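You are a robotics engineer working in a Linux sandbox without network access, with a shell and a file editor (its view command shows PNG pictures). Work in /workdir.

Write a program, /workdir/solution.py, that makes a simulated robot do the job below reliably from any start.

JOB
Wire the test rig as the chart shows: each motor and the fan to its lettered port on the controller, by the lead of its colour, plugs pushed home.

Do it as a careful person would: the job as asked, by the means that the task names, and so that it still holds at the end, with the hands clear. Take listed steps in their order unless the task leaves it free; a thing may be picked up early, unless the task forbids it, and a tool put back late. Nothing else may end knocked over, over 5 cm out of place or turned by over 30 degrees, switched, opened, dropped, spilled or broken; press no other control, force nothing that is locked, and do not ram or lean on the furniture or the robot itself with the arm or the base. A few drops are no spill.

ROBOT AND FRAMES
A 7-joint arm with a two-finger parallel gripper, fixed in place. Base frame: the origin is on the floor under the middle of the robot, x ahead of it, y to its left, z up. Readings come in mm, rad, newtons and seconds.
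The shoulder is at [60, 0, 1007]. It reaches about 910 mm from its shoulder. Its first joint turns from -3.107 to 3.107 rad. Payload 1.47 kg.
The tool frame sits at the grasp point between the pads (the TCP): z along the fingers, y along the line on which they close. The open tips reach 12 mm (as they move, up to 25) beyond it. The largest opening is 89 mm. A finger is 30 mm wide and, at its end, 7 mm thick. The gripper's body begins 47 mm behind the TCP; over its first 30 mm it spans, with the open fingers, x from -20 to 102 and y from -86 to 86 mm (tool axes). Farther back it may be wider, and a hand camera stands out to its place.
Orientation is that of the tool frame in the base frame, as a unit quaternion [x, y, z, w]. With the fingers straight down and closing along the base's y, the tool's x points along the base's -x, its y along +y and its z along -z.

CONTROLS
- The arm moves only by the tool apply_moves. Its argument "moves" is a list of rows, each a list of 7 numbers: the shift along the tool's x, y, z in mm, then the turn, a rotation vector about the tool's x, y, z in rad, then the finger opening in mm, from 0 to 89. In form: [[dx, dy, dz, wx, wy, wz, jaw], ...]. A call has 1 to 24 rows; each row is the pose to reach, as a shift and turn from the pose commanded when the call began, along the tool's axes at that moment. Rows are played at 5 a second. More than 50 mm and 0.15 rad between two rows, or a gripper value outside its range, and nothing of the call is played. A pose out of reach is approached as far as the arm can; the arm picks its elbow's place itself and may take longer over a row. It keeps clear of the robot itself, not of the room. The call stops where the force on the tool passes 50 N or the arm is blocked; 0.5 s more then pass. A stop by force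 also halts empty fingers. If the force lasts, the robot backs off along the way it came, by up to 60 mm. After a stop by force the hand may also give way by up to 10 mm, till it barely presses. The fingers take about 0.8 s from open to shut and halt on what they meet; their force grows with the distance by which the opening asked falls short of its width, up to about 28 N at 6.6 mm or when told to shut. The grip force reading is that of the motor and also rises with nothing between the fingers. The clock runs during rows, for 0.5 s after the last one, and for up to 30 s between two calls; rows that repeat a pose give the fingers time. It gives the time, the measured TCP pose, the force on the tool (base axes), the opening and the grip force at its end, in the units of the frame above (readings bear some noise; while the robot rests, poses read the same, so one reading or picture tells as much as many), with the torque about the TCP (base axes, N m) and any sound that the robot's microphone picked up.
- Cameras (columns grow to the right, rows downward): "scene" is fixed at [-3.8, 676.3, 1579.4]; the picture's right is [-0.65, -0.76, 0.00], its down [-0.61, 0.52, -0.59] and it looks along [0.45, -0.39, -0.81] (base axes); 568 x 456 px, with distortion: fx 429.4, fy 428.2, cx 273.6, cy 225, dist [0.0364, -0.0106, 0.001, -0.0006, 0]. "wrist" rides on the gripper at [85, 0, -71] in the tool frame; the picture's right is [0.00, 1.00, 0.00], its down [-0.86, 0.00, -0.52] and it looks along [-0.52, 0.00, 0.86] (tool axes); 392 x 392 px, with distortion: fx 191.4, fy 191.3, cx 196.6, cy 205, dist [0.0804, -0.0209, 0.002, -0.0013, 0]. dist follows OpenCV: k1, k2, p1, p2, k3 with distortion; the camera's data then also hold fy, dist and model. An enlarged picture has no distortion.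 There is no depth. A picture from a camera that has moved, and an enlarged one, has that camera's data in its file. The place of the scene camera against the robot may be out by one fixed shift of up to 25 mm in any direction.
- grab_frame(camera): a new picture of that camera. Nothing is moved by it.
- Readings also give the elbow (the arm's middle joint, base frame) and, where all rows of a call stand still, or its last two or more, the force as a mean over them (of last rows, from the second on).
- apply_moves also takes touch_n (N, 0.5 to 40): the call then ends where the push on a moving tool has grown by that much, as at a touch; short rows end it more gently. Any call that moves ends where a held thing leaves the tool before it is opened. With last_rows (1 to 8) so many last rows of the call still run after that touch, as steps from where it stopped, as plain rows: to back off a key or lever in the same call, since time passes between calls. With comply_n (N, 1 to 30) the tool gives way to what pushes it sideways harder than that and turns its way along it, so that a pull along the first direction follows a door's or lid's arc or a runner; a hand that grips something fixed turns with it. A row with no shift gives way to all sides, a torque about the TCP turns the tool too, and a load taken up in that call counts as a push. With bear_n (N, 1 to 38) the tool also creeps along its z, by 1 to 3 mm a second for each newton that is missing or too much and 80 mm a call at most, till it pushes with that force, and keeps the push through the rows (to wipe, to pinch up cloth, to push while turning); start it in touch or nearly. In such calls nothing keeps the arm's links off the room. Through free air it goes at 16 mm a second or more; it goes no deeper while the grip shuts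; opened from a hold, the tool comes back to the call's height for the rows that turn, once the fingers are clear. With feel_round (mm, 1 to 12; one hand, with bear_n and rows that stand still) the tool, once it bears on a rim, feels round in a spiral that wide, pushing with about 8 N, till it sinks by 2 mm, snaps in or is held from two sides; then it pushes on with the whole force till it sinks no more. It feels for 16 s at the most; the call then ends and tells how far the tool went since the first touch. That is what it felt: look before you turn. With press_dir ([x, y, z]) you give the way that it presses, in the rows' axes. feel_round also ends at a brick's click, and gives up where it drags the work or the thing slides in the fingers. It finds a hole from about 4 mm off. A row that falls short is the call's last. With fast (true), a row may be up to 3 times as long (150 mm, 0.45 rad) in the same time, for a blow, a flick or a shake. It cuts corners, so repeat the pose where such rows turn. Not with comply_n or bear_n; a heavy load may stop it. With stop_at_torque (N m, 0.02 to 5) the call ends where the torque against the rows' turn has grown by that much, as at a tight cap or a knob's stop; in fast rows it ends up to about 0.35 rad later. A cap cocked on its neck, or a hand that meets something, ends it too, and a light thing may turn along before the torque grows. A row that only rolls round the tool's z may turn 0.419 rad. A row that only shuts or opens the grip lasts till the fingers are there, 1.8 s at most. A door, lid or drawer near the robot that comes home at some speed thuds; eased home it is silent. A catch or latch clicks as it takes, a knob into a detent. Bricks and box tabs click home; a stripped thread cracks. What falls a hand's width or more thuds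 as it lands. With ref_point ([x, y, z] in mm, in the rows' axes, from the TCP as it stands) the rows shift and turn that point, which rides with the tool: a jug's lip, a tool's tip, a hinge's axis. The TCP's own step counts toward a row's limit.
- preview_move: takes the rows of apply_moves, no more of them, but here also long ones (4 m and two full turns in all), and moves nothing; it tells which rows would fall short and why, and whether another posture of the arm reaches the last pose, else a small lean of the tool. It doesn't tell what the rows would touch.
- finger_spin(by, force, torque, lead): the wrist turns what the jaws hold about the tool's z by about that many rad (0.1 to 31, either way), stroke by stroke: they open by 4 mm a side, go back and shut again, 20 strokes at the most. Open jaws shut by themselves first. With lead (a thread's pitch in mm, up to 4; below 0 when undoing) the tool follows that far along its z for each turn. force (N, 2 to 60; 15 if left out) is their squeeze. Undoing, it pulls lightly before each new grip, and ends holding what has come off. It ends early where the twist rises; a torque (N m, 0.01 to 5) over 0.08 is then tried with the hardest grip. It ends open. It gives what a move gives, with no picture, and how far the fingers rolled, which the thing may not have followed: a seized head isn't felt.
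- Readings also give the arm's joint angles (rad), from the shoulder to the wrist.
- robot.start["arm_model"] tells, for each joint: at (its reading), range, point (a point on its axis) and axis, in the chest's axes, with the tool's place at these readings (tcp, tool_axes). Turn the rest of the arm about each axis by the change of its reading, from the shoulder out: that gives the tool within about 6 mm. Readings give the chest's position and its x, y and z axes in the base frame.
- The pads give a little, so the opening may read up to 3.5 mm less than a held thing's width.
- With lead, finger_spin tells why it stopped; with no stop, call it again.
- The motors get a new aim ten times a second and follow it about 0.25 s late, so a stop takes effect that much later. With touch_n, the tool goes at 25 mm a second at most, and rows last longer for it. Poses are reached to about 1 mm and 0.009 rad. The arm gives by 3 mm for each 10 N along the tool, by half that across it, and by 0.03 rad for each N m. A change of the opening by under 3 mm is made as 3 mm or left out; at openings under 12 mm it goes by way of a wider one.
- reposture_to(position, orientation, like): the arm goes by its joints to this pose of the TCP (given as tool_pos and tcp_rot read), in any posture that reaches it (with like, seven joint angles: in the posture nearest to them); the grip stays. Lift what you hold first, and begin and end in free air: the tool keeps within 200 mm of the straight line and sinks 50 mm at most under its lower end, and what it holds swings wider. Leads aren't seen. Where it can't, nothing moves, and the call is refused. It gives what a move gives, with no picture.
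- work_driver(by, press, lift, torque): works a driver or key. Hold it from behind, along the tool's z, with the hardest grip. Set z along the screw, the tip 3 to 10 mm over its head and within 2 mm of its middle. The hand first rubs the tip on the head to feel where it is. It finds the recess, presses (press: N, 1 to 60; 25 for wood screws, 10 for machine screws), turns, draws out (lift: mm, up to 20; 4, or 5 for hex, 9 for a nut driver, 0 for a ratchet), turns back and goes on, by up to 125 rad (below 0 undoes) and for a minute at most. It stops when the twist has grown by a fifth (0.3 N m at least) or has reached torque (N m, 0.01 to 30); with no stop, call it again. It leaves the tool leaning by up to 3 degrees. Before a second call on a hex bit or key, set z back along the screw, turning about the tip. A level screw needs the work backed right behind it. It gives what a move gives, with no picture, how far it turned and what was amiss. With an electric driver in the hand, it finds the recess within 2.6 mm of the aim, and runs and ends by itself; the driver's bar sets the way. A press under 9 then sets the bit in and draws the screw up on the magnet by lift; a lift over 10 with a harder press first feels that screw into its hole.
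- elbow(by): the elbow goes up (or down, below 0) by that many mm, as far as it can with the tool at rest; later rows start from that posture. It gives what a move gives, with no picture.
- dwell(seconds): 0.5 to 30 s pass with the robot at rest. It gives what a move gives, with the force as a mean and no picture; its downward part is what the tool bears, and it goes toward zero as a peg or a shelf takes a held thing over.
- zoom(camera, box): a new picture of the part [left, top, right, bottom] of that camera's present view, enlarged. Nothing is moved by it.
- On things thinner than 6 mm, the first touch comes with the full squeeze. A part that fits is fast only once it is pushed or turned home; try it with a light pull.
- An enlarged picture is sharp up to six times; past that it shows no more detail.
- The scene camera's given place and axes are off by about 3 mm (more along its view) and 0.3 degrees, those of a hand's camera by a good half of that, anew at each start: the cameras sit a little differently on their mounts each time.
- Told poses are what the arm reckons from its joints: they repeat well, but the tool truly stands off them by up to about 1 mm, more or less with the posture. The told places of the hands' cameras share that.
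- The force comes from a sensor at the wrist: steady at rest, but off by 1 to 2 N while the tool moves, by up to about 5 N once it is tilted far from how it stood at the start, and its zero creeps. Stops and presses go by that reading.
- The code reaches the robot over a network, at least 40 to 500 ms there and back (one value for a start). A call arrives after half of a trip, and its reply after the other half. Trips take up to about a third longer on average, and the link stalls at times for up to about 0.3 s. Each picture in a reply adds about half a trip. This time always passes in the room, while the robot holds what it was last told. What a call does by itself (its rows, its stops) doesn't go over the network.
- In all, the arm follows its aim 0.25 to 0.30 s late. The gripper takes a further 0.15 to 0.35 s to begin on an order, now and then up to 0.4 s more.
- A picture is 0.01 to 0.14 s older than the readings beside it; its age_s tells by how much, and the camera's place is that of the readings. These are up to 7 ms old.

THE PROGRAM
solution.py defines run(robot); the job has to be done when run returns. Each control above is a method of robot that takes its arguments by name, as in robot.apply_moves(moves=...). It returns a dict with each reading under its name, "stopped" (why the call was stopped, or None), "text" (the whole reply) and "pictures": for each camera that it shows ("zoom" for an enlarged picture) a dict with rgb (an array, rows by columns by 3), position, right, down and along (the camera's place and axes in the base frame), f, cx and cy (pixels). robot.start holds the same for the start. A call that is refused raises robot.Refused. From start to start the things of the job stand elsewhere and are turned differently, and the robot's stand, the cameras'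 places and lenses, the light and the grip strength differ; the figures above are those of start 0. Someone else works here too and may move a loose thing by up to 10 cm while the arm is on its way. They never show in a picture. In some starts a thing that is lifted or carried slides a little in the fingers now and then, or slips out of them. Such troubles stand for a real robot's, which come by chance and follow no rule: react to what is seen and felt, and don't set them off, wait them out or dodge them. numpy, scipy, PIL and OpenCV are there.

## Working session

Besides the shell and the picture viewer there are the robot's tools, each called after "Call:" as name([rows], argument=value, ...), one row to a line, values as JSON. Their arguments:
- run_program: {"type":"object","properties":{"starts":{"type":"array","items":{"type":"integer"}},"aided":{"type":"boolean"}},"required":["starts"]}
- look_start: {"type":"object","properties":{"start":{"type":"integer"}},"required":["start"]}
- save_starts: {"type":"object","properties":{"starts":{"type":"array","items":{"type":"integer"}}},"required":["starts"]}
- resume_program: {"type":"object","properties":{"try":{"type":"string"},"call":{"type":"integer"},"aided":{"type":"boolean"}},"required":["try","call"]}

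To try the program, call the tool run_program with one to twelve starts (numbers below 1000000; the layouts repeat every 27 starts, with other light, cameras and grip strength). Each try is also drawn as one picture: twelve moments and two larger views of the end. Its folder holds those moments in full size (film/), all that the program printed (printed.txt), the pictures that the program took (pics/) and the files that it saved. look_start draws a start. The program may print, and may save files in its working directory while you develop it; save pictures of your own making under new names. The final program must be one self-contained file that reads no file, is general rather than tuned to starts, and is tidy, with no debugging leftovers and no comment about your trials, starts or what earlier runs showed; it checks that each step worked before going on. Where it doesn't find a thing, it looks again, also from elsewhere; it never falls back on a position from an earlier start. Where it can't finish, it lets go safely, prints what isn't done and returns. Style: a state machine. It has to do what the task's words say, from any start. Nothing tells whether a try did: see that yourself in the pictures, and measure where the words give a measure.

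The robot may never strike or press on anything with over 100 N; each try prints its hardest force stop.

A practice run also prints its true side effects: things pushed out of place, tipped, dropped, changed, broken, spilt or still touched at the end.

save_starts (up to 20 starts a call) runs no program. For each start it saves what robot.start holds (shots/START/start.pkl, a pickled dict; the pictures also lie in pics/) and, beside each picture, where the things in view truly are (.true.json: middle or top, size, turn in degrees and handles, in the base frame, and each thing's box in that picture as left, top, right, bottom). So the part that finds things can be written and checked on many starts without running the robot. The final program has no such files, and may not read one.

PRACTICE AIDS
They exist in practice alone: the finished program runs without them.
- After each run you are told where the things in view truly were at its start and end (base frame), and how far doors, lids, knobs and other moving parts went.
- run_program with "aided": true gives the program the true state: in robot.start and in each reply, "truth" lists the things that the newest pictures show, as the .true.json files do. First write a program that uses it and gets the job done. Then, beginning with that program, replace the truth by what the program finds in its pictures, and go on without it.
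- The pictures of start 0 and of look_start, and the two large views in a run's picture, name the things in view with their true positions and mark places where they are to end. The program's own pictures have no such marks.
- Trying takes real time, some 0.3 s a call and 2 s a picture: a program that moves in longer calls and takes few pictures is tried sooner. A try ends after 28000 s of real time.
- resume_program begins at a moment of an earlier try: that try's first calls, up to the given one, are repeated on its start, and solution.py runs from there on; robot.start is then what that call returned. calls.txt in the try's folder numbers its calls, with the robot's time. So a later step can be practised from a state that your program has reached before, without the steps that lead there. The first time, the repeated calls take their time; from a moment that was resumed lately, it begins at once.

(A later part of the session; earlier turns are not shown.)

Call:
run_program(starts=[162,163,164,166,167,168,170,171,172,173,174,175])

```text
start 162: the program ran to its end; ended at 949 s after 546 calls; force stops 0; side effects: none; picture: runs/062_start162/film.png
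truly, at the start (base frame, mm): red lead middle [351.0, 368.0, 742.0]; red plug middle [162.0, 541.0, 746.0], turned 47.0 degrees; red plug middle [540.0, 194.0, 746.0], turned -133.0 degrees; green lead middle [346.0, 426.0, 743.0]; green plug middle [230.0, 563.0, 746.0], turned 40.0 degrees; green plug middle [461.0, 290.0, 746.0], turned -140.0 degrees; blue lead middle [517.0, 125.0, 743.0]; blue plug middle [388.0, 249.0, 746.0], turned 46.0 degrees; blue plug middle [646.0, 1.0, 746.0], turned -134.0 degrees; yellow lead middle [597.0, 372.0, 743.0]; yellow plug middle [406.0, 542.0, 746.0], turned 48.0 degrees; yellow plug middle [790.0, 202.0, 746.0], turned -130.0 degrees; white lead middle [547.0, 472.0, 742.0]; white plug middle [356.0, 680.0, 746.0], turned 42.0 degrees; white plug middle [737.0, 264.0, 746.0], turned -136.0 degrees
truly, at the end (base frame, mm): red lead middle [331.0, 308.0, 754.0]; red plug middle [518.0, 271.0, 780.0], turned -45.0 degrees; red plug middle [296.0, 493.0, 780.0], turned -44.0 degrees; green lead middle [331.0, 328.0, 761.0]; green plug middle [434.0, 355.0, 780.0], turned -45.0 degrees; green plug middle [355.0, 434.0, 780.0], turned -45.0 degrees; blue lead middle [523.0, 135.0, 762.0]; blue plug middle [546.0, 242.0, 780.0], turned -46.0 degrees; blue plug middle [625.0, 164.0, 780.0], turned -45.0 degrees; yellow lead middle [494.0, 146.0, 757.0]; yellow plug middle [462.0, 327.0, 780.0], turned -44.0 degrees; yellow plug middle [684.0, 104.0, 780.0], turned -45.0 degrees; white lead middle [538.0, 93.0, 755.0]; white plug middle [748.0, 41.0, 780.0], turned -45.0 degrees; white plug middle [490.0, 299.0, 780.0], turned -45.0 degrees

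start 163: the program ran to its end; ended at 724 s after 459 calls; force stops 0; side effects: none; picture: runs/062_start163/film.png
truly, at the start (base frame, mm): red lead middle [440.0, 248.0, 743.0]; red plug middle [251.0, 420.0, 746.0], turned 48.0 degrees; red plug middle [633.0, 78.0, 746.0], turned -130.0 degrees; green lead middle [294.0, 425.0, 743.0]; green plug middle [151.0, 532.0, 746.0], turned 53.0 degrees; green plug middle [437.0, 317.0, 746.0], turned -127.0 degrees; blue lead middle [573.0, 91.0, 743.0]; blue plug middle [413.0, 170.0, 746.0], turned 64.0 degrees; blue plug middle [735.0, 15.0, 746.0], turned -115.0 degrees; yellow lead middle [570.0, 401.0, 743.0]; yellow plug middle [378.0, 571.0, 746.0], turned 49.0 degrees; yellow plug middle [762.0, 232.0, 746.0], turned -131.0 degrees; white lead middle [662.0, 392.0, 742.0]; white plug middle [464.0, 593.0, 746.0], turned 44.0 degrees; white plug middle [859.0, 190.0, 746.0], turned -136.0 degrees; wiring chart middle [665.0, 630.0, 873.0], turned -46.0 degrees
truly, at the end (base frame, mm): red lead middle [357.0, 302.0, 754.0]; red plug middle [296.0, 493.0, 780.0], turned -44.0 degrees; red plug middle [518.0, 271.0, 780.0], turned -45.0 degrees; green lead middle [330.0, 329.0, 761.0]; green plug middle [433.0, 356.0, 780.0], turned -45.0 degrees; green plug middle [355.0, 433.0, 780.0], turned -45.0 degrees; blue lead middle [511.0, 155.0, 760.0]; blue plug middle [546.0, 243.0, 780.0], turned -46.0 degrees; blue plug middle [624.0, 165.0, 780.0], turned -45.0 degrees; yellow lead middle [507.0, 136.0, 753.0]; yellow plug middle [685.0, 105.0, 780.0], turned -45.0 degrees; yellow plug middle [462.0, 327.0, 780.0], turned -45.0 degrees; white lead middle [534.0, 107.0,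 756.0]; white plug middle [490.0, 299.0, 780.0], turned -44.0 degrees; white plug middle [748.0, 41.0, 780.0], turned -45.0 degrees

start 164: the program ran to its end; ended at 624 s after 443 calls; force stops 0; side effects: none; picture: runs/062_start164/film.png
truly, at the start (base frame, mm): red lead middle [329.0, 228.0, 742.0]; red plug middle [127.0, 386.0, 746.0], turned 52.0 degrees; red plug middle [530.0, 70.0, 746.0], turned -128.0 degrees; green lead middle [123.0, 435.0, 743.0]; green plug middle [-5.0, 560.0, 746.0], turned 46.0 degrees; green plug middle [251.0, 309.0, 746.0], turned -134.0 degrees; blue lead middle [505.0, 143.0, 743.0]; blue plug middle [388.0, 278.0, 746.0], turned 41.0 degrees; blue plug middle [623.0, 8.0, 746.0], turned -139.0 degrees; yellow lead middle [474.0, 442.0, 743.0]; yellow plug middle [288.0, 619.0, 746.0], turned 46.0 degrees; yellow plug middle [660.0, 265.0, 746.0], turned -134.0 degrees; white lead middle [539.0, 427.0, 742.0]; white plug middle [335.0, 622.0, 746.0], turned 46.0 degrees; white plug middle [743.0, 232.0, 746.0], turned -134.0 degrees
truly, at the end (base frame, mm): red lead middle [232.0, 337.0, 755.0]; red plug middle [190.0, 529.0, 780.0], turned -44.0 degrees; red plug middle [412.0, 306.0, 780.0], turned -45.0 degrees; green lead middle [226.0, 365.0, 763.0]; green plug middle [249.0, 469.0, 780.0], turned -45.0 degrees; green plug middle [328.0, 391.0, 780.0], turned -44.0 degrees; blue lead middle [400.0, 208.0, 763.0]; blue plug middle [440.0, 278.0, 780.0], turned -45.0 degrees; blue plug middle [518.0, 200.0, 781.0], turned -46.0 degrees; yellow lead middle [389.0, 179.0, 755.0]; yellow plug middle [356.0, 363.0, 780.0], turned -45.0 degrees; yellow plug middle [578.0, 140.0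, 780.0], turned -45.0 degrees; white lead middle [428.0, 139.0, 756.0]; white plug middle [384.0, 335.0, 780.0], turned -45.0 degrees; white plug middle [642.0, 77.0, 780.0], turned -45.0 degrees

start 166: the program ran to its end; ended at 750 s after 526 calls; force stops 0; side effects: none; picture: runs/062_start166/film.png
truly, at the start (base frame, mm): red lead middle [574.0, 74.0, 742.0]; red plug middle [583.0, 331.0, 746.0], turned -2.0 degrees; red plug middle [566.0, -182.0, 746.0], turned 176.0 degrees; green lead middle [468.0, 200.0, 743.0]; green plug middle [472.0, 379.0, 746.0], turned -1.0 degrees; green plug middle [463.0, 21.0, 746.0], turned 179.0 degrees; blue lead middle [529.0, -298.0, 743.0]; blue plug middle [524.0, -120.0, 746.0], turned 8.0 degrees; blue plug middle [512.0, -476.0, 746.0], turned 172.0 degrees; yellow lead middle [761.0, -56.0, 743.0]; yellow plug middle [751.0, 200.0, 746.0], turned 2.0 degrees; yellow plug middle [772.0, -313.0, 746.0], turned -178.0 degrees; white lead middle [794.0, 76.0, 742.0]; white plug middle [740.0, 353.0, 746.0], turned 11.0 degrees; white plug middle [848.0, -201.0, 746.0], turned -169.0 degrees
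truly, at the end (base frame, mm): red lead middle [500.0, 81.0, 755.0]; red plug middle [608.0, 240.0, 780.0], turned -88.0 degrees; red plug middle [608.0, -75.0, 780.0], turned -91.0 degrees; green lead middle [517.0, 99.0, 765.0]; green plug middle [608.0, 156.0, 780.0], turned -91.0 degrees; green plug middle [608.0, 45.0, 780.0], turned -89.0 degrees; blue lead middle [515.0, -174.0, 762.0]; blue plug middle [608.0, -114.0, 780.0], turned -90.0 degrees; blue plug middle [608.0, -225.0, 780.0], turned -89.0 degrees; yellow lead middle [500.0, -153.0, 757.0]; yellow plug middle [608.0, 5.0, 780.0], turned -89.0 degrees; yellow plug middle [608.0, -310.0, 780.0], turned -91.0 degrees; white lead middle [498.0, -211.0, 757.0]; white plug middle [608.0, -35.0, 780.0], turned -90.0 degrees; white plug middle [609.0, -400.0, 780.0], turned -90.0 degrees
Setback in pick: the plug does not show between the fingers

start 167: the program ran to its end; ended at 968 s after 563 calls; force stops 0; side effects: none; picture: runs/062_start167/film.png
truly, at the start (base frame, mm): red lead middle [398.0, 202.0, 743.0]; red plug middle [179.0, 335.0, 746.0], turned 59.0 degrees; red plug middle [616.0, 67.0, 746.0], turned -121.0 degrees; green lead middle [172.0, 355.0, 743.0]; green plug middle [44.0, 480.0, 746.0], turned 45.0 degrees; green plug middle [299.0, 229.0, 746.0], turned -135.0 degrees; blue lead middle [488.0, 16.0, 743.0]; blue plug middle [355.0, 137.0, 746.0], turned 48.0 degrees; blue plug middle [621.0, -103.0, 746.0], turned -132.0 degrees; yellow lead middle [578.0, 355.0, 743.0]; yellow plug middle [381.0, 520.0, 748.0], turned 51.0 degrees; yellow plug middle [773.0, 188.0, 746.0], turned -130.0 degrees; white lead middle [492.0, 408.0, 742.0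]; white plug middle [310.0, 623.0, 746.0], turned 40.0 degrees; white plug middle [675.0, 193.0, 746.0], turned -140.0 degrees
truly, at the end (base frame, mm): red lead middle [287.0, 302.0, 757.0]; red plug middle [225.0, 493.0, 780.0], turned -44.0 degrees; red plug middle [448.0, 270.0, 780.0], turned -45.0 degrees; green lead middle [274.0, 326.0, 762.0]; green plug middle [285.0, 433.0, 780.0], turned -45.0 degrees; green plug middle [362.0, 356.0, 781.0], turned -46.0 degrees; blue lead middle [440.0, 155.0, 760.0]; blue plug middle [475.0, 243.0, 780.0], turned -47.0 degrees; blue plug middle [554.0, 165.0, 780.0], turned -45.0 degrees; yellow lead middle [433.0, 137.0, 754.0]; yellow plug middle [614.0, 105.0, 780.0], turned -45.0 degrees; yellow plug middle [391.0, 327.0, 780.0], turned -45.0 degrees; white lead middle [463.0, 103.0, 755.0]; white plug middle [420.0, 299.0, 780.0], turned -44.0 degrees; white plug middle [678.0, 41.0, 780.0], turned -45.0 degrees

start 168: the program ran to its end; ended at 983 s after 619 calls; force stops 0; side effects: none; picture: runs/062_start168/film.png
truly, at the start (base frame, mm): red lead middle [259.0, -318.0, 742.0]; red plug middle [458.0, -159.0, 746.0], turned -58.0 degrees; red plug middle [79.0, -500.0, 746.0], turned 136.0 degrees; green lead middle [349.0, -191.0, 743.0]; green plug middle [490.0, -80.0, 746.0], turned -52.0 degrees; green plug middle [209.0, -302.0, 746.0], turned 128.0 degrees; blue lead middle [72.0, -457.0, 743.0]; blue plug middle [228.0, -369.0, 746.0], turned -63.0 degrees; blue plug middle [-81.0, -549.0, 746.0], turned 120.0 degrees; yellow lead middle [326.0, -517.0, 743.0]; yellow plug middle [479.0, -317.0, 746.0], turned -46.0 degrees; yellow plug middle [185.0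, -727.0, 746.0], turned 142.0 degrees; white lead middle [435.0, -393.0, 742.0]; white plug middle [610.0, -172.0, 746.0], turned -37.0 degrees; white plug middle [250.0, -606.0, 746.0], turned 137.0 degrees
truly, at the end (base frame, mm): red lead middle [265.0, -247.0, 754.0]; red plug middle [235.0, -412.0, 780.0], turned -135.0 degrees; red plug middle [458.0, -190.0, 780.0], turned -134.0 degrees; green lead middle [293.0, -226.0, 763.0]; green plug middle [398.0, -250.0, 780.0], turned -135.0 degrees; green plug middle [320.0, -328.0, 780.0], turned -134.0 degrees; blue lead middle [104.0, -417.0, 760.0]; blue plug middle [129.0, -518.0, 781.0], turned -135.0 degrees; blue plug middle [207.0, -440.0, 780.0], turned -136.0 degrees; yellow lead middle [102.0, -396.0, 755.0]; yellow plug middle [69.0, -578.0, 780.0], turned -135.0 degrees; yellow plug middle [292.0, -356.0, 780.0], turned -135.0 degrees; white lead middle [56.0, -434.0, 754.0]; white plug middle [6.0, -642.0, 780.0], turned -135.0 degrees; white plug middle [264.0, -384.0, 780.0], turned -135.0 degrees

start 170: the program ran to its end; ended at 671 s after 504 calls; force stops 0; side effects: none; picture: runs/062_start170/film.png
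truly, at the start (base frame, mm): red lead middle [451.0, 274.0, 742.0]; red plug middle [290.0, 474.0, 746.0], turned 39.0 degrees; red plug middle [613.0, 75.0, 746.0], turned -141.0 degrees; green lead middle [280.0, 318.0, 743.0]; green plug middle [169.0, 459.0, 746.0], turned 38.0 degrees; green plug middle [389.0, 177.0, 746.0], turned -142.0 degrees; blue lead middle [582.0, 10.0, 743.0]; blue plug middle [447.0, 128.0, 746.0], turned 49.0 degrees; blue plug middle [717.0, -107.0, 746.0], turned -131.0 degrees; yellow lead middle [659.0, 316.0, 743.0]; yellow plug middle [466.0, 485.0, 746.0], turned 49.0 degrees; yellow plug middle [852.0, 147.0, 746.0], turned -131.0 degrees; white lead middle [611.0, 456.0, 742.0]; white plug middle [396.0, 638.0, 746.0], turned 50.0 degrees; white plug middle [827.0, 275.0, 746.0], turned -130.0 degrees; folded green t-shirt middle [58.0, 751.0, 771.0], turned -44.0 degrees
truly, at the end (base frame, mm): red lead middle [343.0, 300.0, 753.0]; red plug middle [296.0, 493.0, 780.0], turned -44.0 degrees; red plug middle [518.0, 271.0, 780.0], turned -45.0 degrees; green lead middle [332.0, 330.0, 762.0]; green plug middle [355.0, 433.0, 780.0], turned -45.0 degrees; green plug middle [434.0, 355.0, 780.0], turned -45.0 degrees; blue lead middle [507.0, 166.0, 765.0]; blue plug middle [546.0, 242.0, 780.0], turned -46.0 degrees; blue plug middle [624.0, 165.0, 780.0], turned -46.0 degrees; yellow lead middle [495.0, 146.0, 755.0]; yellow plug middle [462.0, 327.0, 780.0], turned -45.0 degrees; yellow plug middle [684.0, 105.0, 780.0], turned -45.0 degrees; white lead middle [534.0, 107.0, 756.0]; white plug middle [490.0, 299.0, 780.0], turned -44.0 degrees; white plug middle [748.0, 41.0, 781.0], turned -45.0 degrees

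start 171: the program ran to its end; ended at 1099 s after 688 calls; force stops 0; side effects: none; picture: runs/062_start171/film.png
truly, at the start (base frame, mm): red lead middle [381.0, 286.0, 742.0]; red plug middle [214.0, 481.0, 746.0], turned 40.0 degrees; red plug middle [547.0, 91.0, 746.0], turned -140.0 degrees; green lead middle [198.0, 331.0, 743.0]; green plug middle [76.0, 462.0, 746.0], turned 43.0 degrees; green plug middle [320.0, 200.0, 746.0], turned -137.0 degrees; blue lead middle [642.0, 52.0, 743.0]; blue plug middle [505.0, 167.0, 746.0], turned 50.0 degrees; blue plug middle [780.0, -62.0, 746.0], turned -130.0 degrees; yellow lead middle [641.0, 307.0, 743.0]; yellow plug middle [501.0, 521.0, 746.0], turned 32.0 degrees; yellow plug middle [787.0, 96.0, 746.0], turned -145.0 degrees; white lead middle [564.0, 423.0, 742.0]; white plug middle [390.0, 645.0, 746.0], turned 38.0 degrees; white plug middle [738.0, 201.0, 746.0], turned -142.0 degrees
truly, at the end (base frame, mm): red lead middle [294.0, 274.0, 754.0]; red plug middle [260.0, 458.0, 780.0], turned -45.0 degrees; red plug middle [483.0, 235.0, 780.0], turned -46.0 degrees; green lead middle [322.0, 278.0, 776.0]; green plug middle [320.0, 398.0, 780.0], turned -44.0 degrees; green plug middle [398.0, 320.0, 780.0], turned -45.0 degrees; blue lead middle [487.0, 103.0, 758.0]; blue plug middle [511.0, 207.0, 780.0], turned -46.0 degrees; blue plug middle [589.0, 129.0, 780.0], turned -44.0 degrees; yellow lead middle [453.0, 114.0, 757.0]; yellow plug middle [426.0, 292.0, 780.0], turned -45.0 degrees; yellow plug middle [649.0, 69.0, 780.0], turned -45.0 degrees; white lead middle [503.0, 55.0, 756.0]; white plug middle [713.0, 6.0, 780.0], turned -45.0 degrees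; white plug middle [455.0, 264.0, 780.0], turned -45.0 degrees
Setback in put_down: stopped in row 3: the held thing left the tool; the commanded pose is now the measured one
Setback in pick: the plug does not show between the fingers

start 172: the program ran to its end; ended at 753 s after 489 calls; force stops 0; side effects: none; picture: runs/062_start172/film.png
truly, at the start (base frame, mm): red lead middle [564.0, -81.0, 742.0]; red plug middle [567.0, 174.0, 746.0], turned 2.0 degrees; red plug middle [567.0, -337.0, 746.0], turned 180.0 degrees; green lead middle [550.0, 139.0, 744.0]; green plug middle [494.0, 309.0, 746.0], turned 15.0 degrees; green plug middle [606.0, -30.0, 746.0], turned -164.0 degrees; blue lead middle [524.0, -341.0, 743.0]; blue plug middle [508.0, -163.0, 746.0], turned 5.0 degrees; blue plug middle [541.0, -519.0, 746.0], turned -175.0 degrees; yellow lead middle [738.0, -38.0, 743.0]; yellow plug middle [756.0, 218.0, 746.0], turned -4.0 degrees; yellow plug middle [720.0, -294.0, 746.0], turned 176.0 degrees; white lead middle [777.0, -164.0, 742.0]; white plug middle [777.0, 118.0, 746.0], turned 0.0 degrees; white plug middle [776.0, -446.0, 746.0], turned 180.0 degrees
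truly, at the end (base frame, mm): red lead middle [522.0, 6.0, 754.0]; red plug middle [608.0, 190.0, 780.0], turned -89.0 degrees; red plug middle [608.0, -125.0, 780.0], turned -89.0 degrees; green lead middle [516.0, 48.0, 761.0]; green plug middle [608.0, -5.0, 781.0], turned -90.0 degrees; green plug middle [608.0, 105.0, 781.0], turned -90.0 degrees; blue lead middle [519.0, -206.0, 760.0]; blue plug middle [608.0, -165.0, 780.0], turned -91.0 degrees; blue plug middle [608.0, -275.0, 780.0], turned -90.0 degrees; yellow lead middle [503.0, -203.0, 754.0]; yellow plug middle [608.0, -45.0, 780.0], turned -90.0 degrees; yellow plug middle [608.0, -360.0, 780.0], turned -90.0 degrees; white lead middle [502.0, -255.0, 754.0]; white plug middle [608.0, -85.0, 780.0], turned -90.0 degrees; white plug middle [609.0, -450.0, 780.0], turned -90.0 degrees

start 173: the program ran to its end; ended at 939 s after 505 calls; force stops 0; side effects: none; picture: runs/062_start173/film.png
truly, at the start (base frame, mm): red lead middle [374.0, 411.0, 742.0]; red plug middle [213.0, 607.0, 746.0], turned 27.0 degrees; red plug middle [545.0, 221.0, 746.0], turned -139.0 degrees; green lead middle [253.0, 362.0, 743.0]; green plug middle [126.0, 488.0, 746.0], turned 45.0 degrees; green plug middle [379.0, 235.0, 746.0], turned -135.0 degrees; blue lead middle [580.0, 23.0, 743.0]; blue plug middle [467.0, 162.0, 746.0], turned 39.0 degrees; blue plug middle [694.0, -115.0, 746.0], turned -141.0 degrees; yellow lead middle [668.0, 319.0, 743.0]; yellow plug middle [477.0, 490.0, 746.0], turned 48.0 degrees; yellow plug middle [860.0, 149.0, 746.0], turned -131.0 degrees; white lead middle [607.0, 466.0, 742.0]; white plug middle [442.0, 695.0, 746.0], turned 35.0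 degrees; white plug middle [778.0, 242.0, 746.0], turned -140.0 degrees
truly, at the end (base frame, mm): red lead middle [330.0, 310.0, 755.0]; red plug middle [518.0, 271.0, 780.0], turned -46.0 degrees; red plug middle [295.0, 494.0, 780.0], turned -45.0 degrees; green lead middle [331.0, 330.0, 763.0]; green plug middle [355.0, 433.0, 780.0], turned -46.0 degrees; green plug middle [433.0, 356.0, 780.0], turned -45.0 degrees; blue lead middle [523.0, 135.0, 762.0]; blue plug middle [547.0, 242.0, 780.0], turned -45.0 degrees; blue plug middle [624.0, 164.0, 780.0], turned -45.0 degrees; yellow lead middle [494.0, 146.0, 757.0]; yellow plug middle [462.0, 327.0, 780.0], turned -44.0 degrees; yellow plug middle [684.0, 104.0, 780.0], turned -45.0 degrees; white lead middle [536.0, 96.0, 755.0]; white plug middle [748.0, 41.0, 780.0], turned -45.0 degrees; white plug middle [490.0, 299.0, 780.0], turned -45.0 degrees

start 174: the program ran to its end; ended at 733 s after 475 calls; force stops 0; side effects: none; picture: runs/062_start174/film.png
truly, at the start (base frame, mm): red lead middle [542.0, 35.0, 742.0]; red plug middle [575.0, 290.0, 746.0], turned -7.0 degrees; red plug middle [515.0, -219.0, 746.0], turned 180.0 degrees; green lead middle [537.0, 76.0, 744.0]; green plug middle [479.0, 245.0, 746.0], turned 17.0 degrees; green plug middle [587.0, -96.0, 746.0], turned -171.0 degrees; blue lead middle [477.0, -281.0, 743.0]; blue plug middle [456.0, -103.0, 746.0], turned 7.0 degrees; blue plug middle [500.0, -458.0, 746.0], turned -173.0 degrees; yellow lead middle [774.0, -158.0, 743.0]; yellow plug middle [721.0, 88.0, 746.0], turned 4.0 degrees; yellow plug middle [813.0, -403.0, 746.0], turned 176.0 degrees; white lead middle [745.0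, 21.0, 742.0]; white plug middle [703.0, 300.0, 746.0], turned 8.0 degrees; white plug middle [771.0, -260.0, 746.0], turned -179.0 degrees
truly, at the end (base frame, mm): red lead middle [506.0, 28.0, 756.0]; red plug middle [608.0, 190.0, 780.0], turned -90.0 degrees; red plug middle [608.0, -125.0, 780.0], turned -90.0 degrees; green lead middle [515.0, 47.0, 760.0]; green plug middle [608.0, -5.0, 780.0], turned -90.0 degrees; green plug middle [608.0, 105.0, 780.0], turned -90.0 degrees; blue lead middle [528.0, -186.0, 770.0]; blue plug middle [608.0, -165.0, 780.0], turned -90.0 degrees; blue plug middle [608.0, -275.0, 780.0], turned -90.0 degrees; yellow lead middle [503.0, -197.0, 755.0]; yellow plug middle [608.0, -45.0, 780.0], turned -90.0 degrees; yellow plug middle [608.0, -360.0, 780.0], turned -90.0 degrees; white lead middle [503.0, -251.0, 756.0]; white plug middle [608.0, -85.0, 780.0], turned -90.0 degrees; white plug middle [609.0, -450.0, 780.0], turned -90.0 degrees

start 175: the program ran to its end; ended at 862 s after 548 calls; force stops 0; side effects: none; picture: runs/062_start175/film.png
truly, at the start (base frame, mm): red lead middle [386.0, 242.0, 743.0]; red plug middle [198.0, 416.0, 746.0], turned 47.0 degrees; red plug middle [600.0, 112.0, 746.0], turned -100.0 degrees; green lead middle [306.0, 369.0, 743.0]; green plug middle [179.0, 495.0, 746.0], turned 45.0 degrees; green plug middle [433.0, 243.0, 746.0], turned -135.0 degrees; blue lead middle [586.0, 60.0, 743.0]; blue plug middle [478.0, 202.0, 746.0], turned 39.0 degrees; blue plug middle [697.0, -81.0, 746.0], turned -138.0 degrees; yellow lead middle [519.0, 383.0, 743.0]; yellow plug middle [343.0, 570.0, 746.0], turned 43.0 degrees; yellow plug middle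 [695.0, 197.0, 746.0], turned -137.0 degrees; white lead middle [573.0, 413.0, 742.0]; white plug middle [386.0, 625.0, 746.0], turned 41.0 degrees; white plug middle [758.0, 201.0, 746.0], turned -139.0 degrees; wiring chart middle [677.0, 516.0, 873.0], turned -37.0 degrees
truly, at the end (base frame, mm): red lead middle [288.0, 301.0, 754.0]; red plug middle [225.0, 493.0, 780.0], turned -44.0 degrees; red plug middle [448.0, 270.0, 780.0], turned -44.0 degrees; green lead middle [260.0, 328.0, 761.0]; green plug middle [363.0, 356.0, 780.0], turned -45.0 degrees; green plug middle [285.0, 433.0, 780.0], turned -45.0 degrees; blue lead middle [445.0, 151.0, 762.0]; blue plug middle [554.0, 165.0, 780.0], turned -45.0 degrees; blue plug middle [475.0, 243.0, 780.0], turned -46.0 degrees; yellow lead middle [427.0, 143.0, 755.0]; yellow plug middle [391.0, 327.0, 780.0], turned -45.0 degrees; yellow plug middle [614.0, 105.0, 780.0], turned -45.0 degrees; white lead middle [467.0, 100.0, 754.0]; white plug middle [420.0, 299.0, 780.0], turned -45.0 degrees; white plug middle [678.0, 41.0, 780.0], turned -45.0 degrees
Setback in hoist: stopped in row 8: the held thing left the tool; the commanded pose is now the measured one
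Setback in pick: stopped in row 2: the held thing left the tool; the commanded pose is now the measured one
Setback in insert: stopped in row 5: the held thing left the tool; the commanded pose is now the measured one
```

```bash
cd /workdir; cat > dev/ends.py <<'E'
import sys,glob,cv2,numpy as np
ims=[]
for d in sys.argv[1:]:
    f=sorted(glob.glob(d+'/film/*.png')); a,b=cv2.imread(f[0]),cv2.imread(f[-1])
    im=np.hstack([cv2.resize(x,(290,233),interpolation=cv2.INTER_AREA) for x in (a,b)]); im=np.clip(im*1.2,0,255).astype(np.uint8)
    cv2.putText(im,d.split('start')[-1],(3,15),0,.55,(0,255,255),2); ims.append(np.pad(im,((2,2),(4,4),(0,0))))
ims+=[ims[0]*0]*(-len(ims)%3)
cv2.imwrite('v/a.png',np.vstack([np.hstack(ims[i:i+3]) for i in range(0,len(ims),3)]))
E
python3 dev/ends.py runs/062_*
```

```text
(no output)
```

View /workdir/v/a.png

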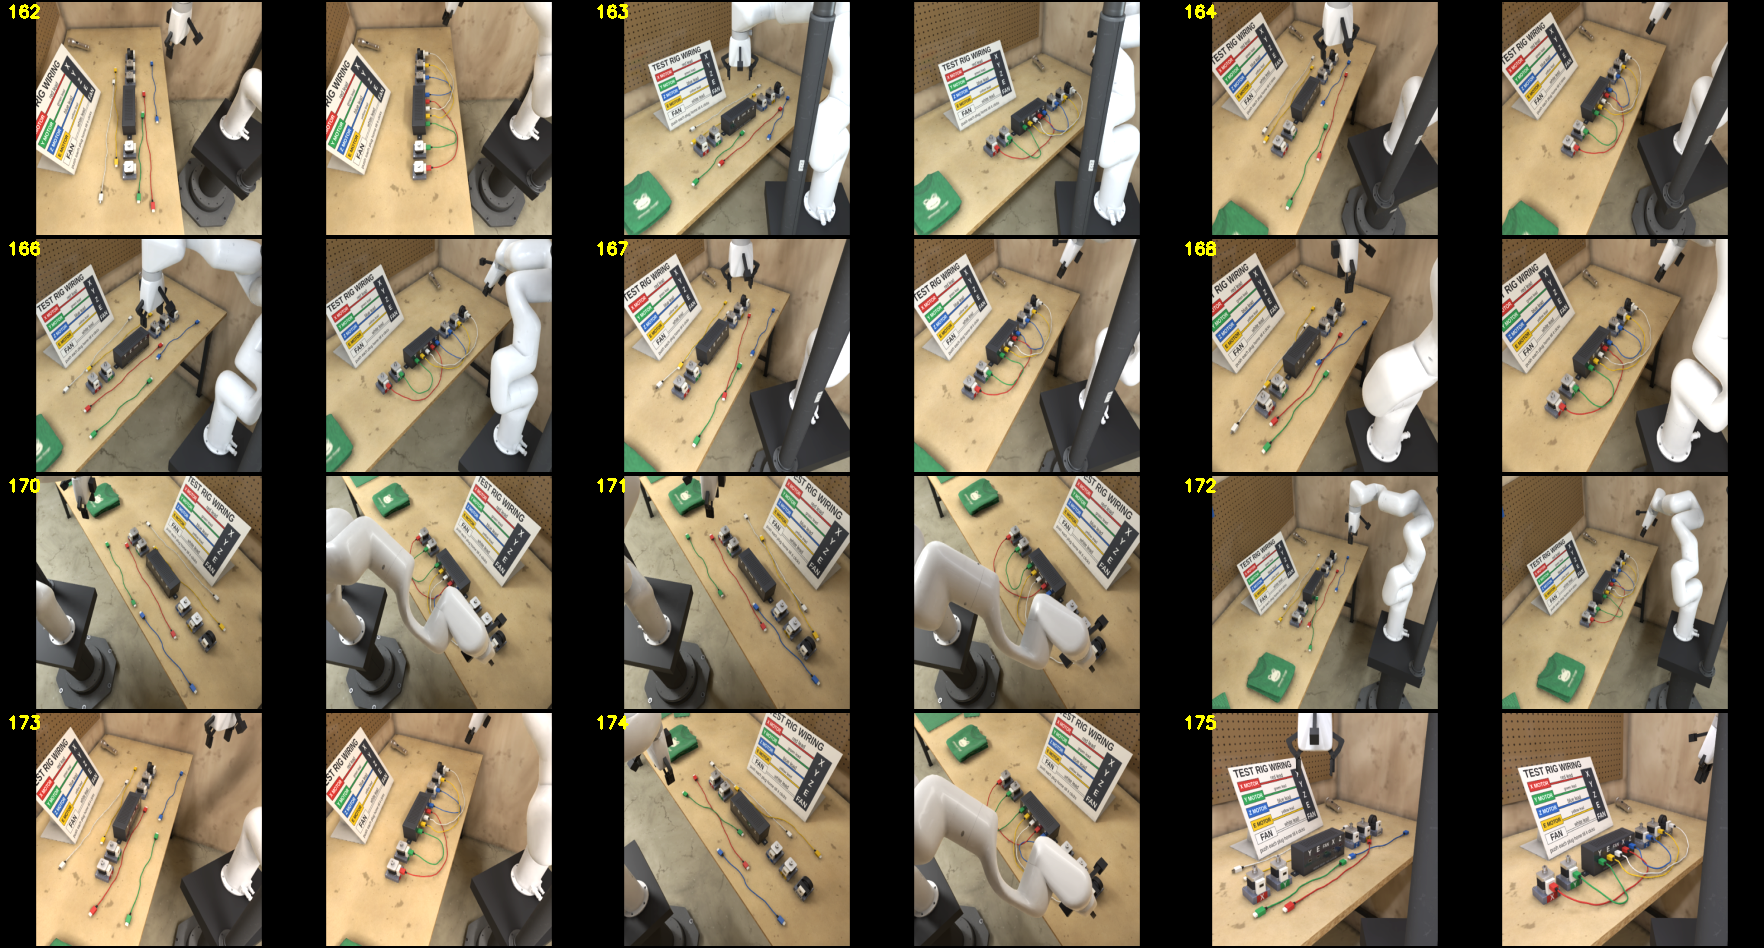

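Call:
run_program(starts=[176,177,178,179,180,181,182,183])

```text
start 176: the program ran to its end; ended at 810 s after 599 calls; force stops 0; side effects: none; picture: runs/063_start176/film.png
truly, at the start (base frame, mm): red lead middle [474.0, 10.0, 742.0]; red plug middle [480.0, 266.0, 746.0], turned -1.0 degrees; red plug middle [469.0, -247.0, 746.0], turned 179.0 degrees; green lead middle [447.0, 168.0, 743.0]; green plug middle [486.0, 343.0, 746.0], turned -13.0 degrees; green plug middle [407.0, -7.0, 746.0], turned 167.0 degrees; blue lead middle [442.0, -197.0, 743.0]; blue plug middle [453.0, -19.0, 746.0], turned -3.0 degrees; blue plug middle [432.0, -376.0, 746.0], turned 177.0 degrees; yellow lead middle [705.0, 10.0, 743.0]; yellow plug middle [748.0, 262.0, 746.0], turned -9.0 degrees; yellow plug middle [671.0, -243.0, 746.0], turned 174.0 degrees; white lead middle [702.0, -14.0, 742.0]; white plug middle [665.0, 265.0, 746.0], turned 9.0 degrees; white plug middle [737.0, -294.0, 746.0], turned -177.0 degrees
truly, at the end (base frame, mm): red lead middle [451.0, 83.0, 755.0]; red plug middle [558.0, 240.0, 780.0], turned -89.0 degrees; red plug middle [558.0, -75.0, 780.0], turned -91.0 degrees; green lead middle [468.0, 98.0, 763.0]; green plug middle [558.0, 155.0, 780.0], turned -90.0 degrees; green plug middle [558.0, 45.0, 780.0], turned -89.0 degrees; blue lead middle [468.0, -171.0, 764.0]; blue plug middle [558.0, -115.0, 780.0], turned -90.0 degrees; blue plug middle [558.0, -225.0, 780.0], turned -90.0 degrees; yellow lead middle [452.0, -147.0, 757.0]; yellow plug middle [558.0, 5.0, 781.0], turned -89.0 degrees; yellow plug middle [558.0, -310.0, 780.0], turned -90.0 degrees; white lead middle [445.0, -214.0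, 756.0]; white plug middle [558.0, -400.0, 781.0], turned -90.0 degrees; white plug middle [558.0, -35.0, 780.0], turned -90.0 degrees
Setback in pick: the plug does not show between the fingers
Setback in pick: the fingers met something
Setback in pick: the fingers met something

start 177: the program ran to its end; ended at 660 s after 444 calls; force stops 0; side effects: none; picture: runs/063_start177/film.png
truly, at the start (base frame, mm): red lead middle [342.0, 261.0, 743.0]; red plug middle [161.0, 443.0, 746.0], turned 44.0 degrees; red plug middle [531.0, 88.0, 746.0], turned -128.0 degrees; green lead middle [182.0, 384.0, 743.0]; green plug middle [65.0, 520.0, 746.0], turned 41.0 degrees; green plug middle [298.0, 248.0, 746.0], turned -139.0 degrees; blue lead middle [562.0, 47.0, 743.0]; blue plug middle [402.0, 126.0, 746.0], turned 64.0 degrees; blue plug middle [723.0, -33.0, 746.0], turned -116.0 degrees; yellow lead middle [553.0, 413.0, 743.0]; yellow plug middle [395.0, 615.0, 746.0], turned 42.0 degrees; yellow plug middle [700.0, 203.0, 746.0], turned -146.0 degrees; white lead middle [554.0, 469.0, 742.0]; white plug middle [366.0, 679.0, 746.0], turned 42.0 degrees; white plug middle [742.0, 258.0, 746.0], turned -138.0 degrees
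truly, at the end (base frame, mm): red lead middle [271.0, 302.0, 754.0]; red plug middle [225.0, 493.0, 780.0], turned -44.0 degrees; red plug middle [448.0, 271.0, 780.0], turned -45.0 degrees; green lead middle [261.0, 330.0, 763.0]; green plug middle [285.0, 433.0, 780.0], turned -45.0 degrees; green plug middle [363.0, 356.0, 780.0], turned -45.0 degrees; blue lead middle [437.0, 167.0, 763.0]; blue plug middle [476.0, 242.0, 780.0], turned -46.0 degrees; blue plug middle [553.0, 165.0, 780.0], turned -45.0 degrees; yellow lead middle [433.0, 136.0, 755.0]; yellow plug middle [614.0, 105.0, 780.0], turned -45.0 degrees; yellow plug middle [391.0, 327.0, 780.0], turned -45.0 degrees; white lead middle [467.0, 92.0, 755.0]; white plug middle [678.0, 41.0, 781.0], turned -45.0 degrees; white plug middle [420.0, 299.0, 780.0], turned -44.0 degrees

start 178: the program ran to its end; ended at 698 s after 452 calls; force stops 0; side effects: none; picture: runs/063_start178/film.png
truly, at the start (base frame, mm): red lead middle [430.0, -90.0, 742.0]; red plug middle [453.0, 165.0, 746.0], turned -5.0 degrees; red plug middle [406.0, -345.0, 746.0], turned 175.0 degrees; green lead middle [410.0, 73.0, 743.0]; green plug middle [413.0, 252.0, 746.0], turned -1.0 degrees; green plug middle [406.0, -106.0, 746.0], turned 179.0 degrees; blue lead middle [322.0, -349.0, 743.0]; blue plug middle [343.0, -171.0, 746.0], turned -7.0 degrees; blue plug middle [301.0, -526.0, 746.0], turned 173.0 degrees; yellow lead middle [580.0, -182.0, 743.0]; yellow plug middle [597.0, 73.0, 746.0], turned -4.0 degrees; yellow plug middle [563.0, -438.0, 746.0], turned 176.0 degrees; white lead middle [657.0, -251.0, 742.0]; white plug middle [639.0, 31.0, 746.0], turned 4.0 degrees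; white plug middle [675.0, -532.0, 746.0], turned -176.0 degrees
truly, at the end (base frame, mm): red lead middle [367.0, -91.0, 754.0]; red plug middle [458.0, 90.0, 780.0], turned -89.0 degrees; red plug middle [458.0, -225.0, 780.0], turned -90.0 degrees; green lead middle [366.0, -53.0, 761.0]; green plug middle [458.0, -105.0, 780.0], turned -90.0 degrees; green plug middle [458.0, 5.0, 780.0], turned -90.0 degrees; blue lead middle [370.0, -303.0, 760.0]; blue plug middle [458.0, -264.0, 780.0], turned -91.0 degrees; blue plug middle [458.0, -375.0, 780.0], turned -90.0 degrees; yellow lead middle [353.0, -301.0, 755.0]; yellow plug middle [458.0, -145.0, 780.0], turned -90.0 degrees; yellow plug middle [458.0, -460.0, 780.0], turned -90.0 degrees; white lead middle [353.0, -354.0, 755.0]; white plug middle [458.0, -185.0, 780.0], turned -90.0 degrees; white plug middle [459.0, -550.0, 780.0], turned -90.0 degrees

start 179: the program ran to its end; ended at 875 s after 480 calls; force stops 0; side effects: none; picture: runs/063_start179/film.png
truly, at the start (base frame, mm): red lead middle [295.0, -292.0, 743.0]; red plug middle [495.0, -131.0, 746.0], turned -51.0 degrees; red plug middle [95.0, -452.0, 746.0], turned 129.0 degrees; green lead middle [382.0, -104.0, 743.0]; green plug middle [529.0, -2.0, 746.0], turned -55.0 degrees; green plug middle [235.0, -206.0, 746.0], turned 125.0 degrees; blue lead middle [120.0, -466.0, 743.0]; blue plug middle [254.0, -348.0, 746.0], turned -49.0 degrees; blue plug middle [-11.0, -588.0, 746.0], turned 134.0 degrees; yellow lead middle [294.0, -562.0, 743.0]; yellow plug middle [475.0, -380.0, 746.0], turned -44.0 degrees; yellow plug middle [113.0, -743.0, 746.0], turned 135.0 degrees; white lead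 middle [384.0, -526.0, 742.0]; white plug middle [556.0, -301.0, 746.0], turned -36.0 degrees; white plug middle [212.0, -749.0, 746.0], turned 142.0 degrees
truly, at the end (base frame, mm): red lead middle [267.0, -247.0, 754.0]; red plug middle [458.0, -190.0, 780.0], turned -134.0 degrees; red plug middle [235.0, -412.0, 780.0], turned -135.0 degrees; green lead middle [295.0, -225.0, 764.0]; green plug middle [398.0, -249.0, 781.0], turned -135.0 degrees; green plug middle [320.0, -327.0, 780.0], turned -135.0 degrees; blue lead middle [119.0, -408.0, 761.0]; blue plug middle [129.0, -518.0, 780.0], turned -135.0 degrees; blue plug middle [207.0, -440.0, 780.0], turned -136.0 degrees; yellow lead middle [102.0, -399.0, 754.0]; yellow plug middle [69.0, -578.0, 780.0], turned -135.0 degrees; yellow plug middle [292.0, -356.0, 780.0], turned -135.0 degrees; white lead middle [70.0, -427.0, 756.0]; white plug middle [264.0, -384.0, 780.0], turned -135.0 degrees; white plug middle [6.0, -642.0, 780.0], turned -137.0 degrees

start 180: the program ran to its end; ended at 739 s after 527 calls; force stops 0; side effects: none; picture: runs/063_start180/film.png
truly, at the start (base frame, mm): red lead middle [544.0, -95.0, 742.0]; red plug middle [546.0, 162.0, 746.0], turned 0.0 degrees; red plug middle [542.0, -351.0, 746.0], turned 180.0 degrees; green lead middle [480.0, 99.0, 743.0]; green plug middle [490.0, 278.0, 746.0], turned -3.0 degrees; green plug middle [469.0, -80.0, 746.0], turned 177.0 degrees; blue lead middle [501.0, -323.0, 743.0]; blue plug middle [499.0, -144.0, 746.0], turned 1.0 degrees; blue plug middle [503.0, -502.0, 746.0], turned -179.0 degrees; yellow lead middle [754.0, -211.0, 743.0]; yellow plug middle [725.0, 43.0, 746.0], turned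 7.0 degrees; yellow plug middle [783.0, -466.0, 746.0], turned -173.0 degrees; white lead middle [797.0, -97.0, 742.0]; white plug middle [768.0, 184.0, 746.0], turned 6.0 degrees; white plug middle [825.0, -377.0, 746.0], turned -174.0 degrees
truly, at the end (base frame, mm): red lead middle [515.0, -39.0, 754.0]; red plug middle [608.0, 140.0, 780.0], turned -89.0 degrees; red plug middle [608.0, -175.0, 780.0], turned -89.0 degrees; green lead middle [517.0, -1.0, 764.0]; green plug middle [608.0, 55.0, 781.0], turned -90.0 degrees; green plug middle [608.0, -55.0, 780.0], turned -89.0 degrees; blue lead middle [521.0, -252.0, 760.0]; blue plug middle [608.0, -215.0, 780.0], turned -91.0 degrees; blue plug middle [608.0, -325.0, 780.0], turned -90.0 degrees; yellow lead middle [502.0, -256.0, 754.0]; yellow plug middle [608.0, -95.0, 780.0], turned -90.0 degrees; yellow plug middle [608.0, -410.0, 780.0], turned -90.0 degrees; white lead middle [501.0, -310.0, 754.0]; white plug middle [608.0, -135.0, 780.0], turned -90.0 degrees; white plug middle [608.0, -500.0, 780.0], turned -89.0 degrees

start 181: the program ran to its end; ended at 784 s after 542 calls; force stops 0; side effects: none; picture: runs/063_start181/film.png
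truly, at the start (base frame, mm): red lead middle [590.0, 38.0, 742.0]; red plug middle [623.0, 292.0, 746.0], turned -7.0 degrees; red plug middle [557.0, -217.0, 746.0], turned 173.0 degrees; green lead middle [478.0, 154.0, 743.0]; green plug middle [491.0, 332.0, 746.0], turned -4.0 degrees; green plug middle [464.0, -25.0, 746.0], turned 176.0 degrees; blue lead middle [508.0, -306.0, 743.0]; blue plug middle [474.0, -131.0, 746.0], turned 11.0 degrees; blue plug middle [544.0, -482.0, 746.0], turned -169.0 degrees; yellow lead middle [764.0, -138.0, 743.0]; yellow plug middle [720.0, 114.0, 746.0], turned 10.0 degrees; yellow plug middle [809.0, -391.0, 746.0], turned -170.0 degrees; white lead middle [765.0, 19.0, 742.0]; white plug middle [706.0, 294.0, 746.0], turned 12.0 degrees; white plug middle [824.0, -257.0, 746.0], turned -168.0 degrees
truly, at the end (base frame, mm): red lead middle [504.0, 41.0, 753.0]; red plug middle [608.0, 190.0, 780.0], turned -90.0 degrees; red plug middle [608.0, -125.0, 780.0], turned -90.0 degrees; green lead middle [517.0, 50.0, 764.0]; green plug middle [608.0, 105.0, 780.0], turned -90.0 degrees; green plug middle [608.0, -5.0, 781.0], turned -90.0 degrees; blue lead middle [518.0, -198.0, 777.0]; blue plug middle [608.0, -165.0, 780.0], turned -90.0 degrees; blue plug middle [608.0, -275.0, 780.0], turned -91.0 degrees; yellow lead middle [505.0, -196.0, 754.0]; yellow plug middle [608.0, -45.0, 780.0], turned -89.0 degrees; yellow plug middle [608.0, -360.0, 780.0], turned -90.0 degrees; white lead middle [504.0, -258.0, 753.0]; white plug middle [608.0, -85.0, 780.0], turned -89.0 degrees; white plug middle [608.0, -450.0, 780.0], turned -89.0 degrees

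start 182: the program ran to its end; ended at 737 s after 490 calls; force stops 0; side effects: none; picture: runs/063_start182/film.png
truly, at the start (base frame, mm): red lead middle [397.0, 348.0, 743.0]; red plug middle [230.0, 543.0, 746.0], turned 41.0 degrees; red plug middle [556.0, 147.0, 746.0], turned -143.0 degrees; green lead middle [232.0, 456.0, 743.0]; green plug middle [130.0, 603.0, 746.0], turned 35.0 degrees; green plug middle [334.0, 309.0, 746.0], turned -145.0 degrees; blue lead middle [616.0, 104.0, 743.0]; blue plug middle [519.0, 255.0, 746.0], turned 31.0 degrees; blue plug middle [719.0, -42.0, 746.0], turned -144.0 degrees; yellow lead middle [580.0, 387.0, 743.0]; yellow plug middle [387.0, 556.0, 746.0], turned 49.0 degrees; yellow plug middle [773.0, 218.0, 746.0], turned -129.0 degrees; white lead middle [573.0, 500.0, 742.0]; white plug middle [412.0, 731.0, 746.0], turned 35.0 degrees; white plug middle [734.0, 268.0, 746.0], turned -144.0 degrees; folded green t-shirt middle [58.0, 751.0, 771.0], turned -44.0 degrees
truly, at the end (base frame, mm): red lead middle [352.0, 302.0, 754.0]; red plug middle [296.0, 493.0, 780.0], turned -44.0 degrees; red plug middle [518.0, 271.0, 780.0], turned -45.0 degrees; green lead middle [331.0, 330.0, 763.0]; green plug middle [355.0, 433.0, 780.0], turned -45.0 degrees; green plug middle [433.0, 356.0, 780.0], turned -45.0 degrees; blue lead middle [514.0, 157.0, 760.0]; blue plug middle [624.0, 165.0, 780.0], turned -45.0 degrees; blue plug middle [546.0, 242.0, 780.0], turned -46.0 degrees; yellow lead middle [495.0, 145.0, 755.0]; yellow plug middle [462.0, 327.0, 780.0], turned -45.0 degrees; yellow plug middle [684.0, 105.0, 780.0], turned -45.0 degrees; white lead middle [544.0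, 85.0, 756.0]; white plug middle [748.0, 41.0, 780.0], turned -45.0 degrees; white plug middle [490.0, 299.0, 780.0], turned -44.0 degrees
Setback in pick: the plug is not where it was
Setback in pick: there is no room for the fingers
Setback in pick: the plug does not show between the fingers

start 183: the program ran to its end; ended at 705 s after 470 calls; force stops 0; side effects: none; picture: runs/063_start183/film.png
truly, at the start (base frame, mm): red lead middle [391.0, 253.0, 742.0]; red plug middle [218.0, 442.0, 746.0], turned 42.0 degrees; red plug middle [565.0, 64.0, 746.0], turned -138.0 degrees; green lead middle [163.0, 340.0, 743.0]; green plug middle [34.0, 464.0, 746.0], turned 46.0 degrees; green plug middle [292.0, 215.0, 746.0], turned -134.0 degrees; blue lead middle [578.0, 91.0, 743.0]; blue plug middle [460.0, 225.0, 746.0], turned 41.0 degrees; blue plug middle [697.0, -43.0, 746.0], turned -139.0 degrees; yellow lead middle [520.0, 446.0, 743.0]; yellow plug middle [304.0, 581.0, 746.0], turned 54.0 degrees; yellow plug middle [720.0, 292.0, 746.0], turned -139.0 degrees; white lead middle [519.0, 459.0, 742.0]; white plug middle [330.0, 668.0, 746.0], turned 41.0 degrees; white plug middle [698.0, 242.0, 746.0], turned -139.0 degrees
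truly, at the end (base frame, mm): red lead middle [287.0, 302.0, 752.0]; red plug middle [225.0, 494.0, 780.0], turned -45.0 degrees; red plug middle [447.0, 271.0, 781.0], turned -45.0 degrees; green lead middle [261.0, 330.0, 763.0]; green plug middle [285.0, 433.0, 780.0], turned -45.0 degrees; green plug middle [363.0, 356.0, 780.0], turned -45.0 degrees; blue lead middle [444.0, 153.0, 762.0]; blue plug middle [553.0, 165.0, 780.0], turned -45.0 degrees; blue plug middle [476.0, 242.0, 780.0], turned -46.0 degrees; yellow lead middle [433.0, 136.0, 755.0]; yellow plug middle [614.0, 104.0, 780.0], turned -45.0 degrees; yellow plug middle [391.0, 327.0, 781.0], turned -45.0 degrees; white lead middle [464.0, 103.0, 756.0]; white plug middle [420.0, 299.0, 780.0], turned -45.0 degrees; white plug middle [678.0, 41.0, 780.0], turned -45.0 degrees
```

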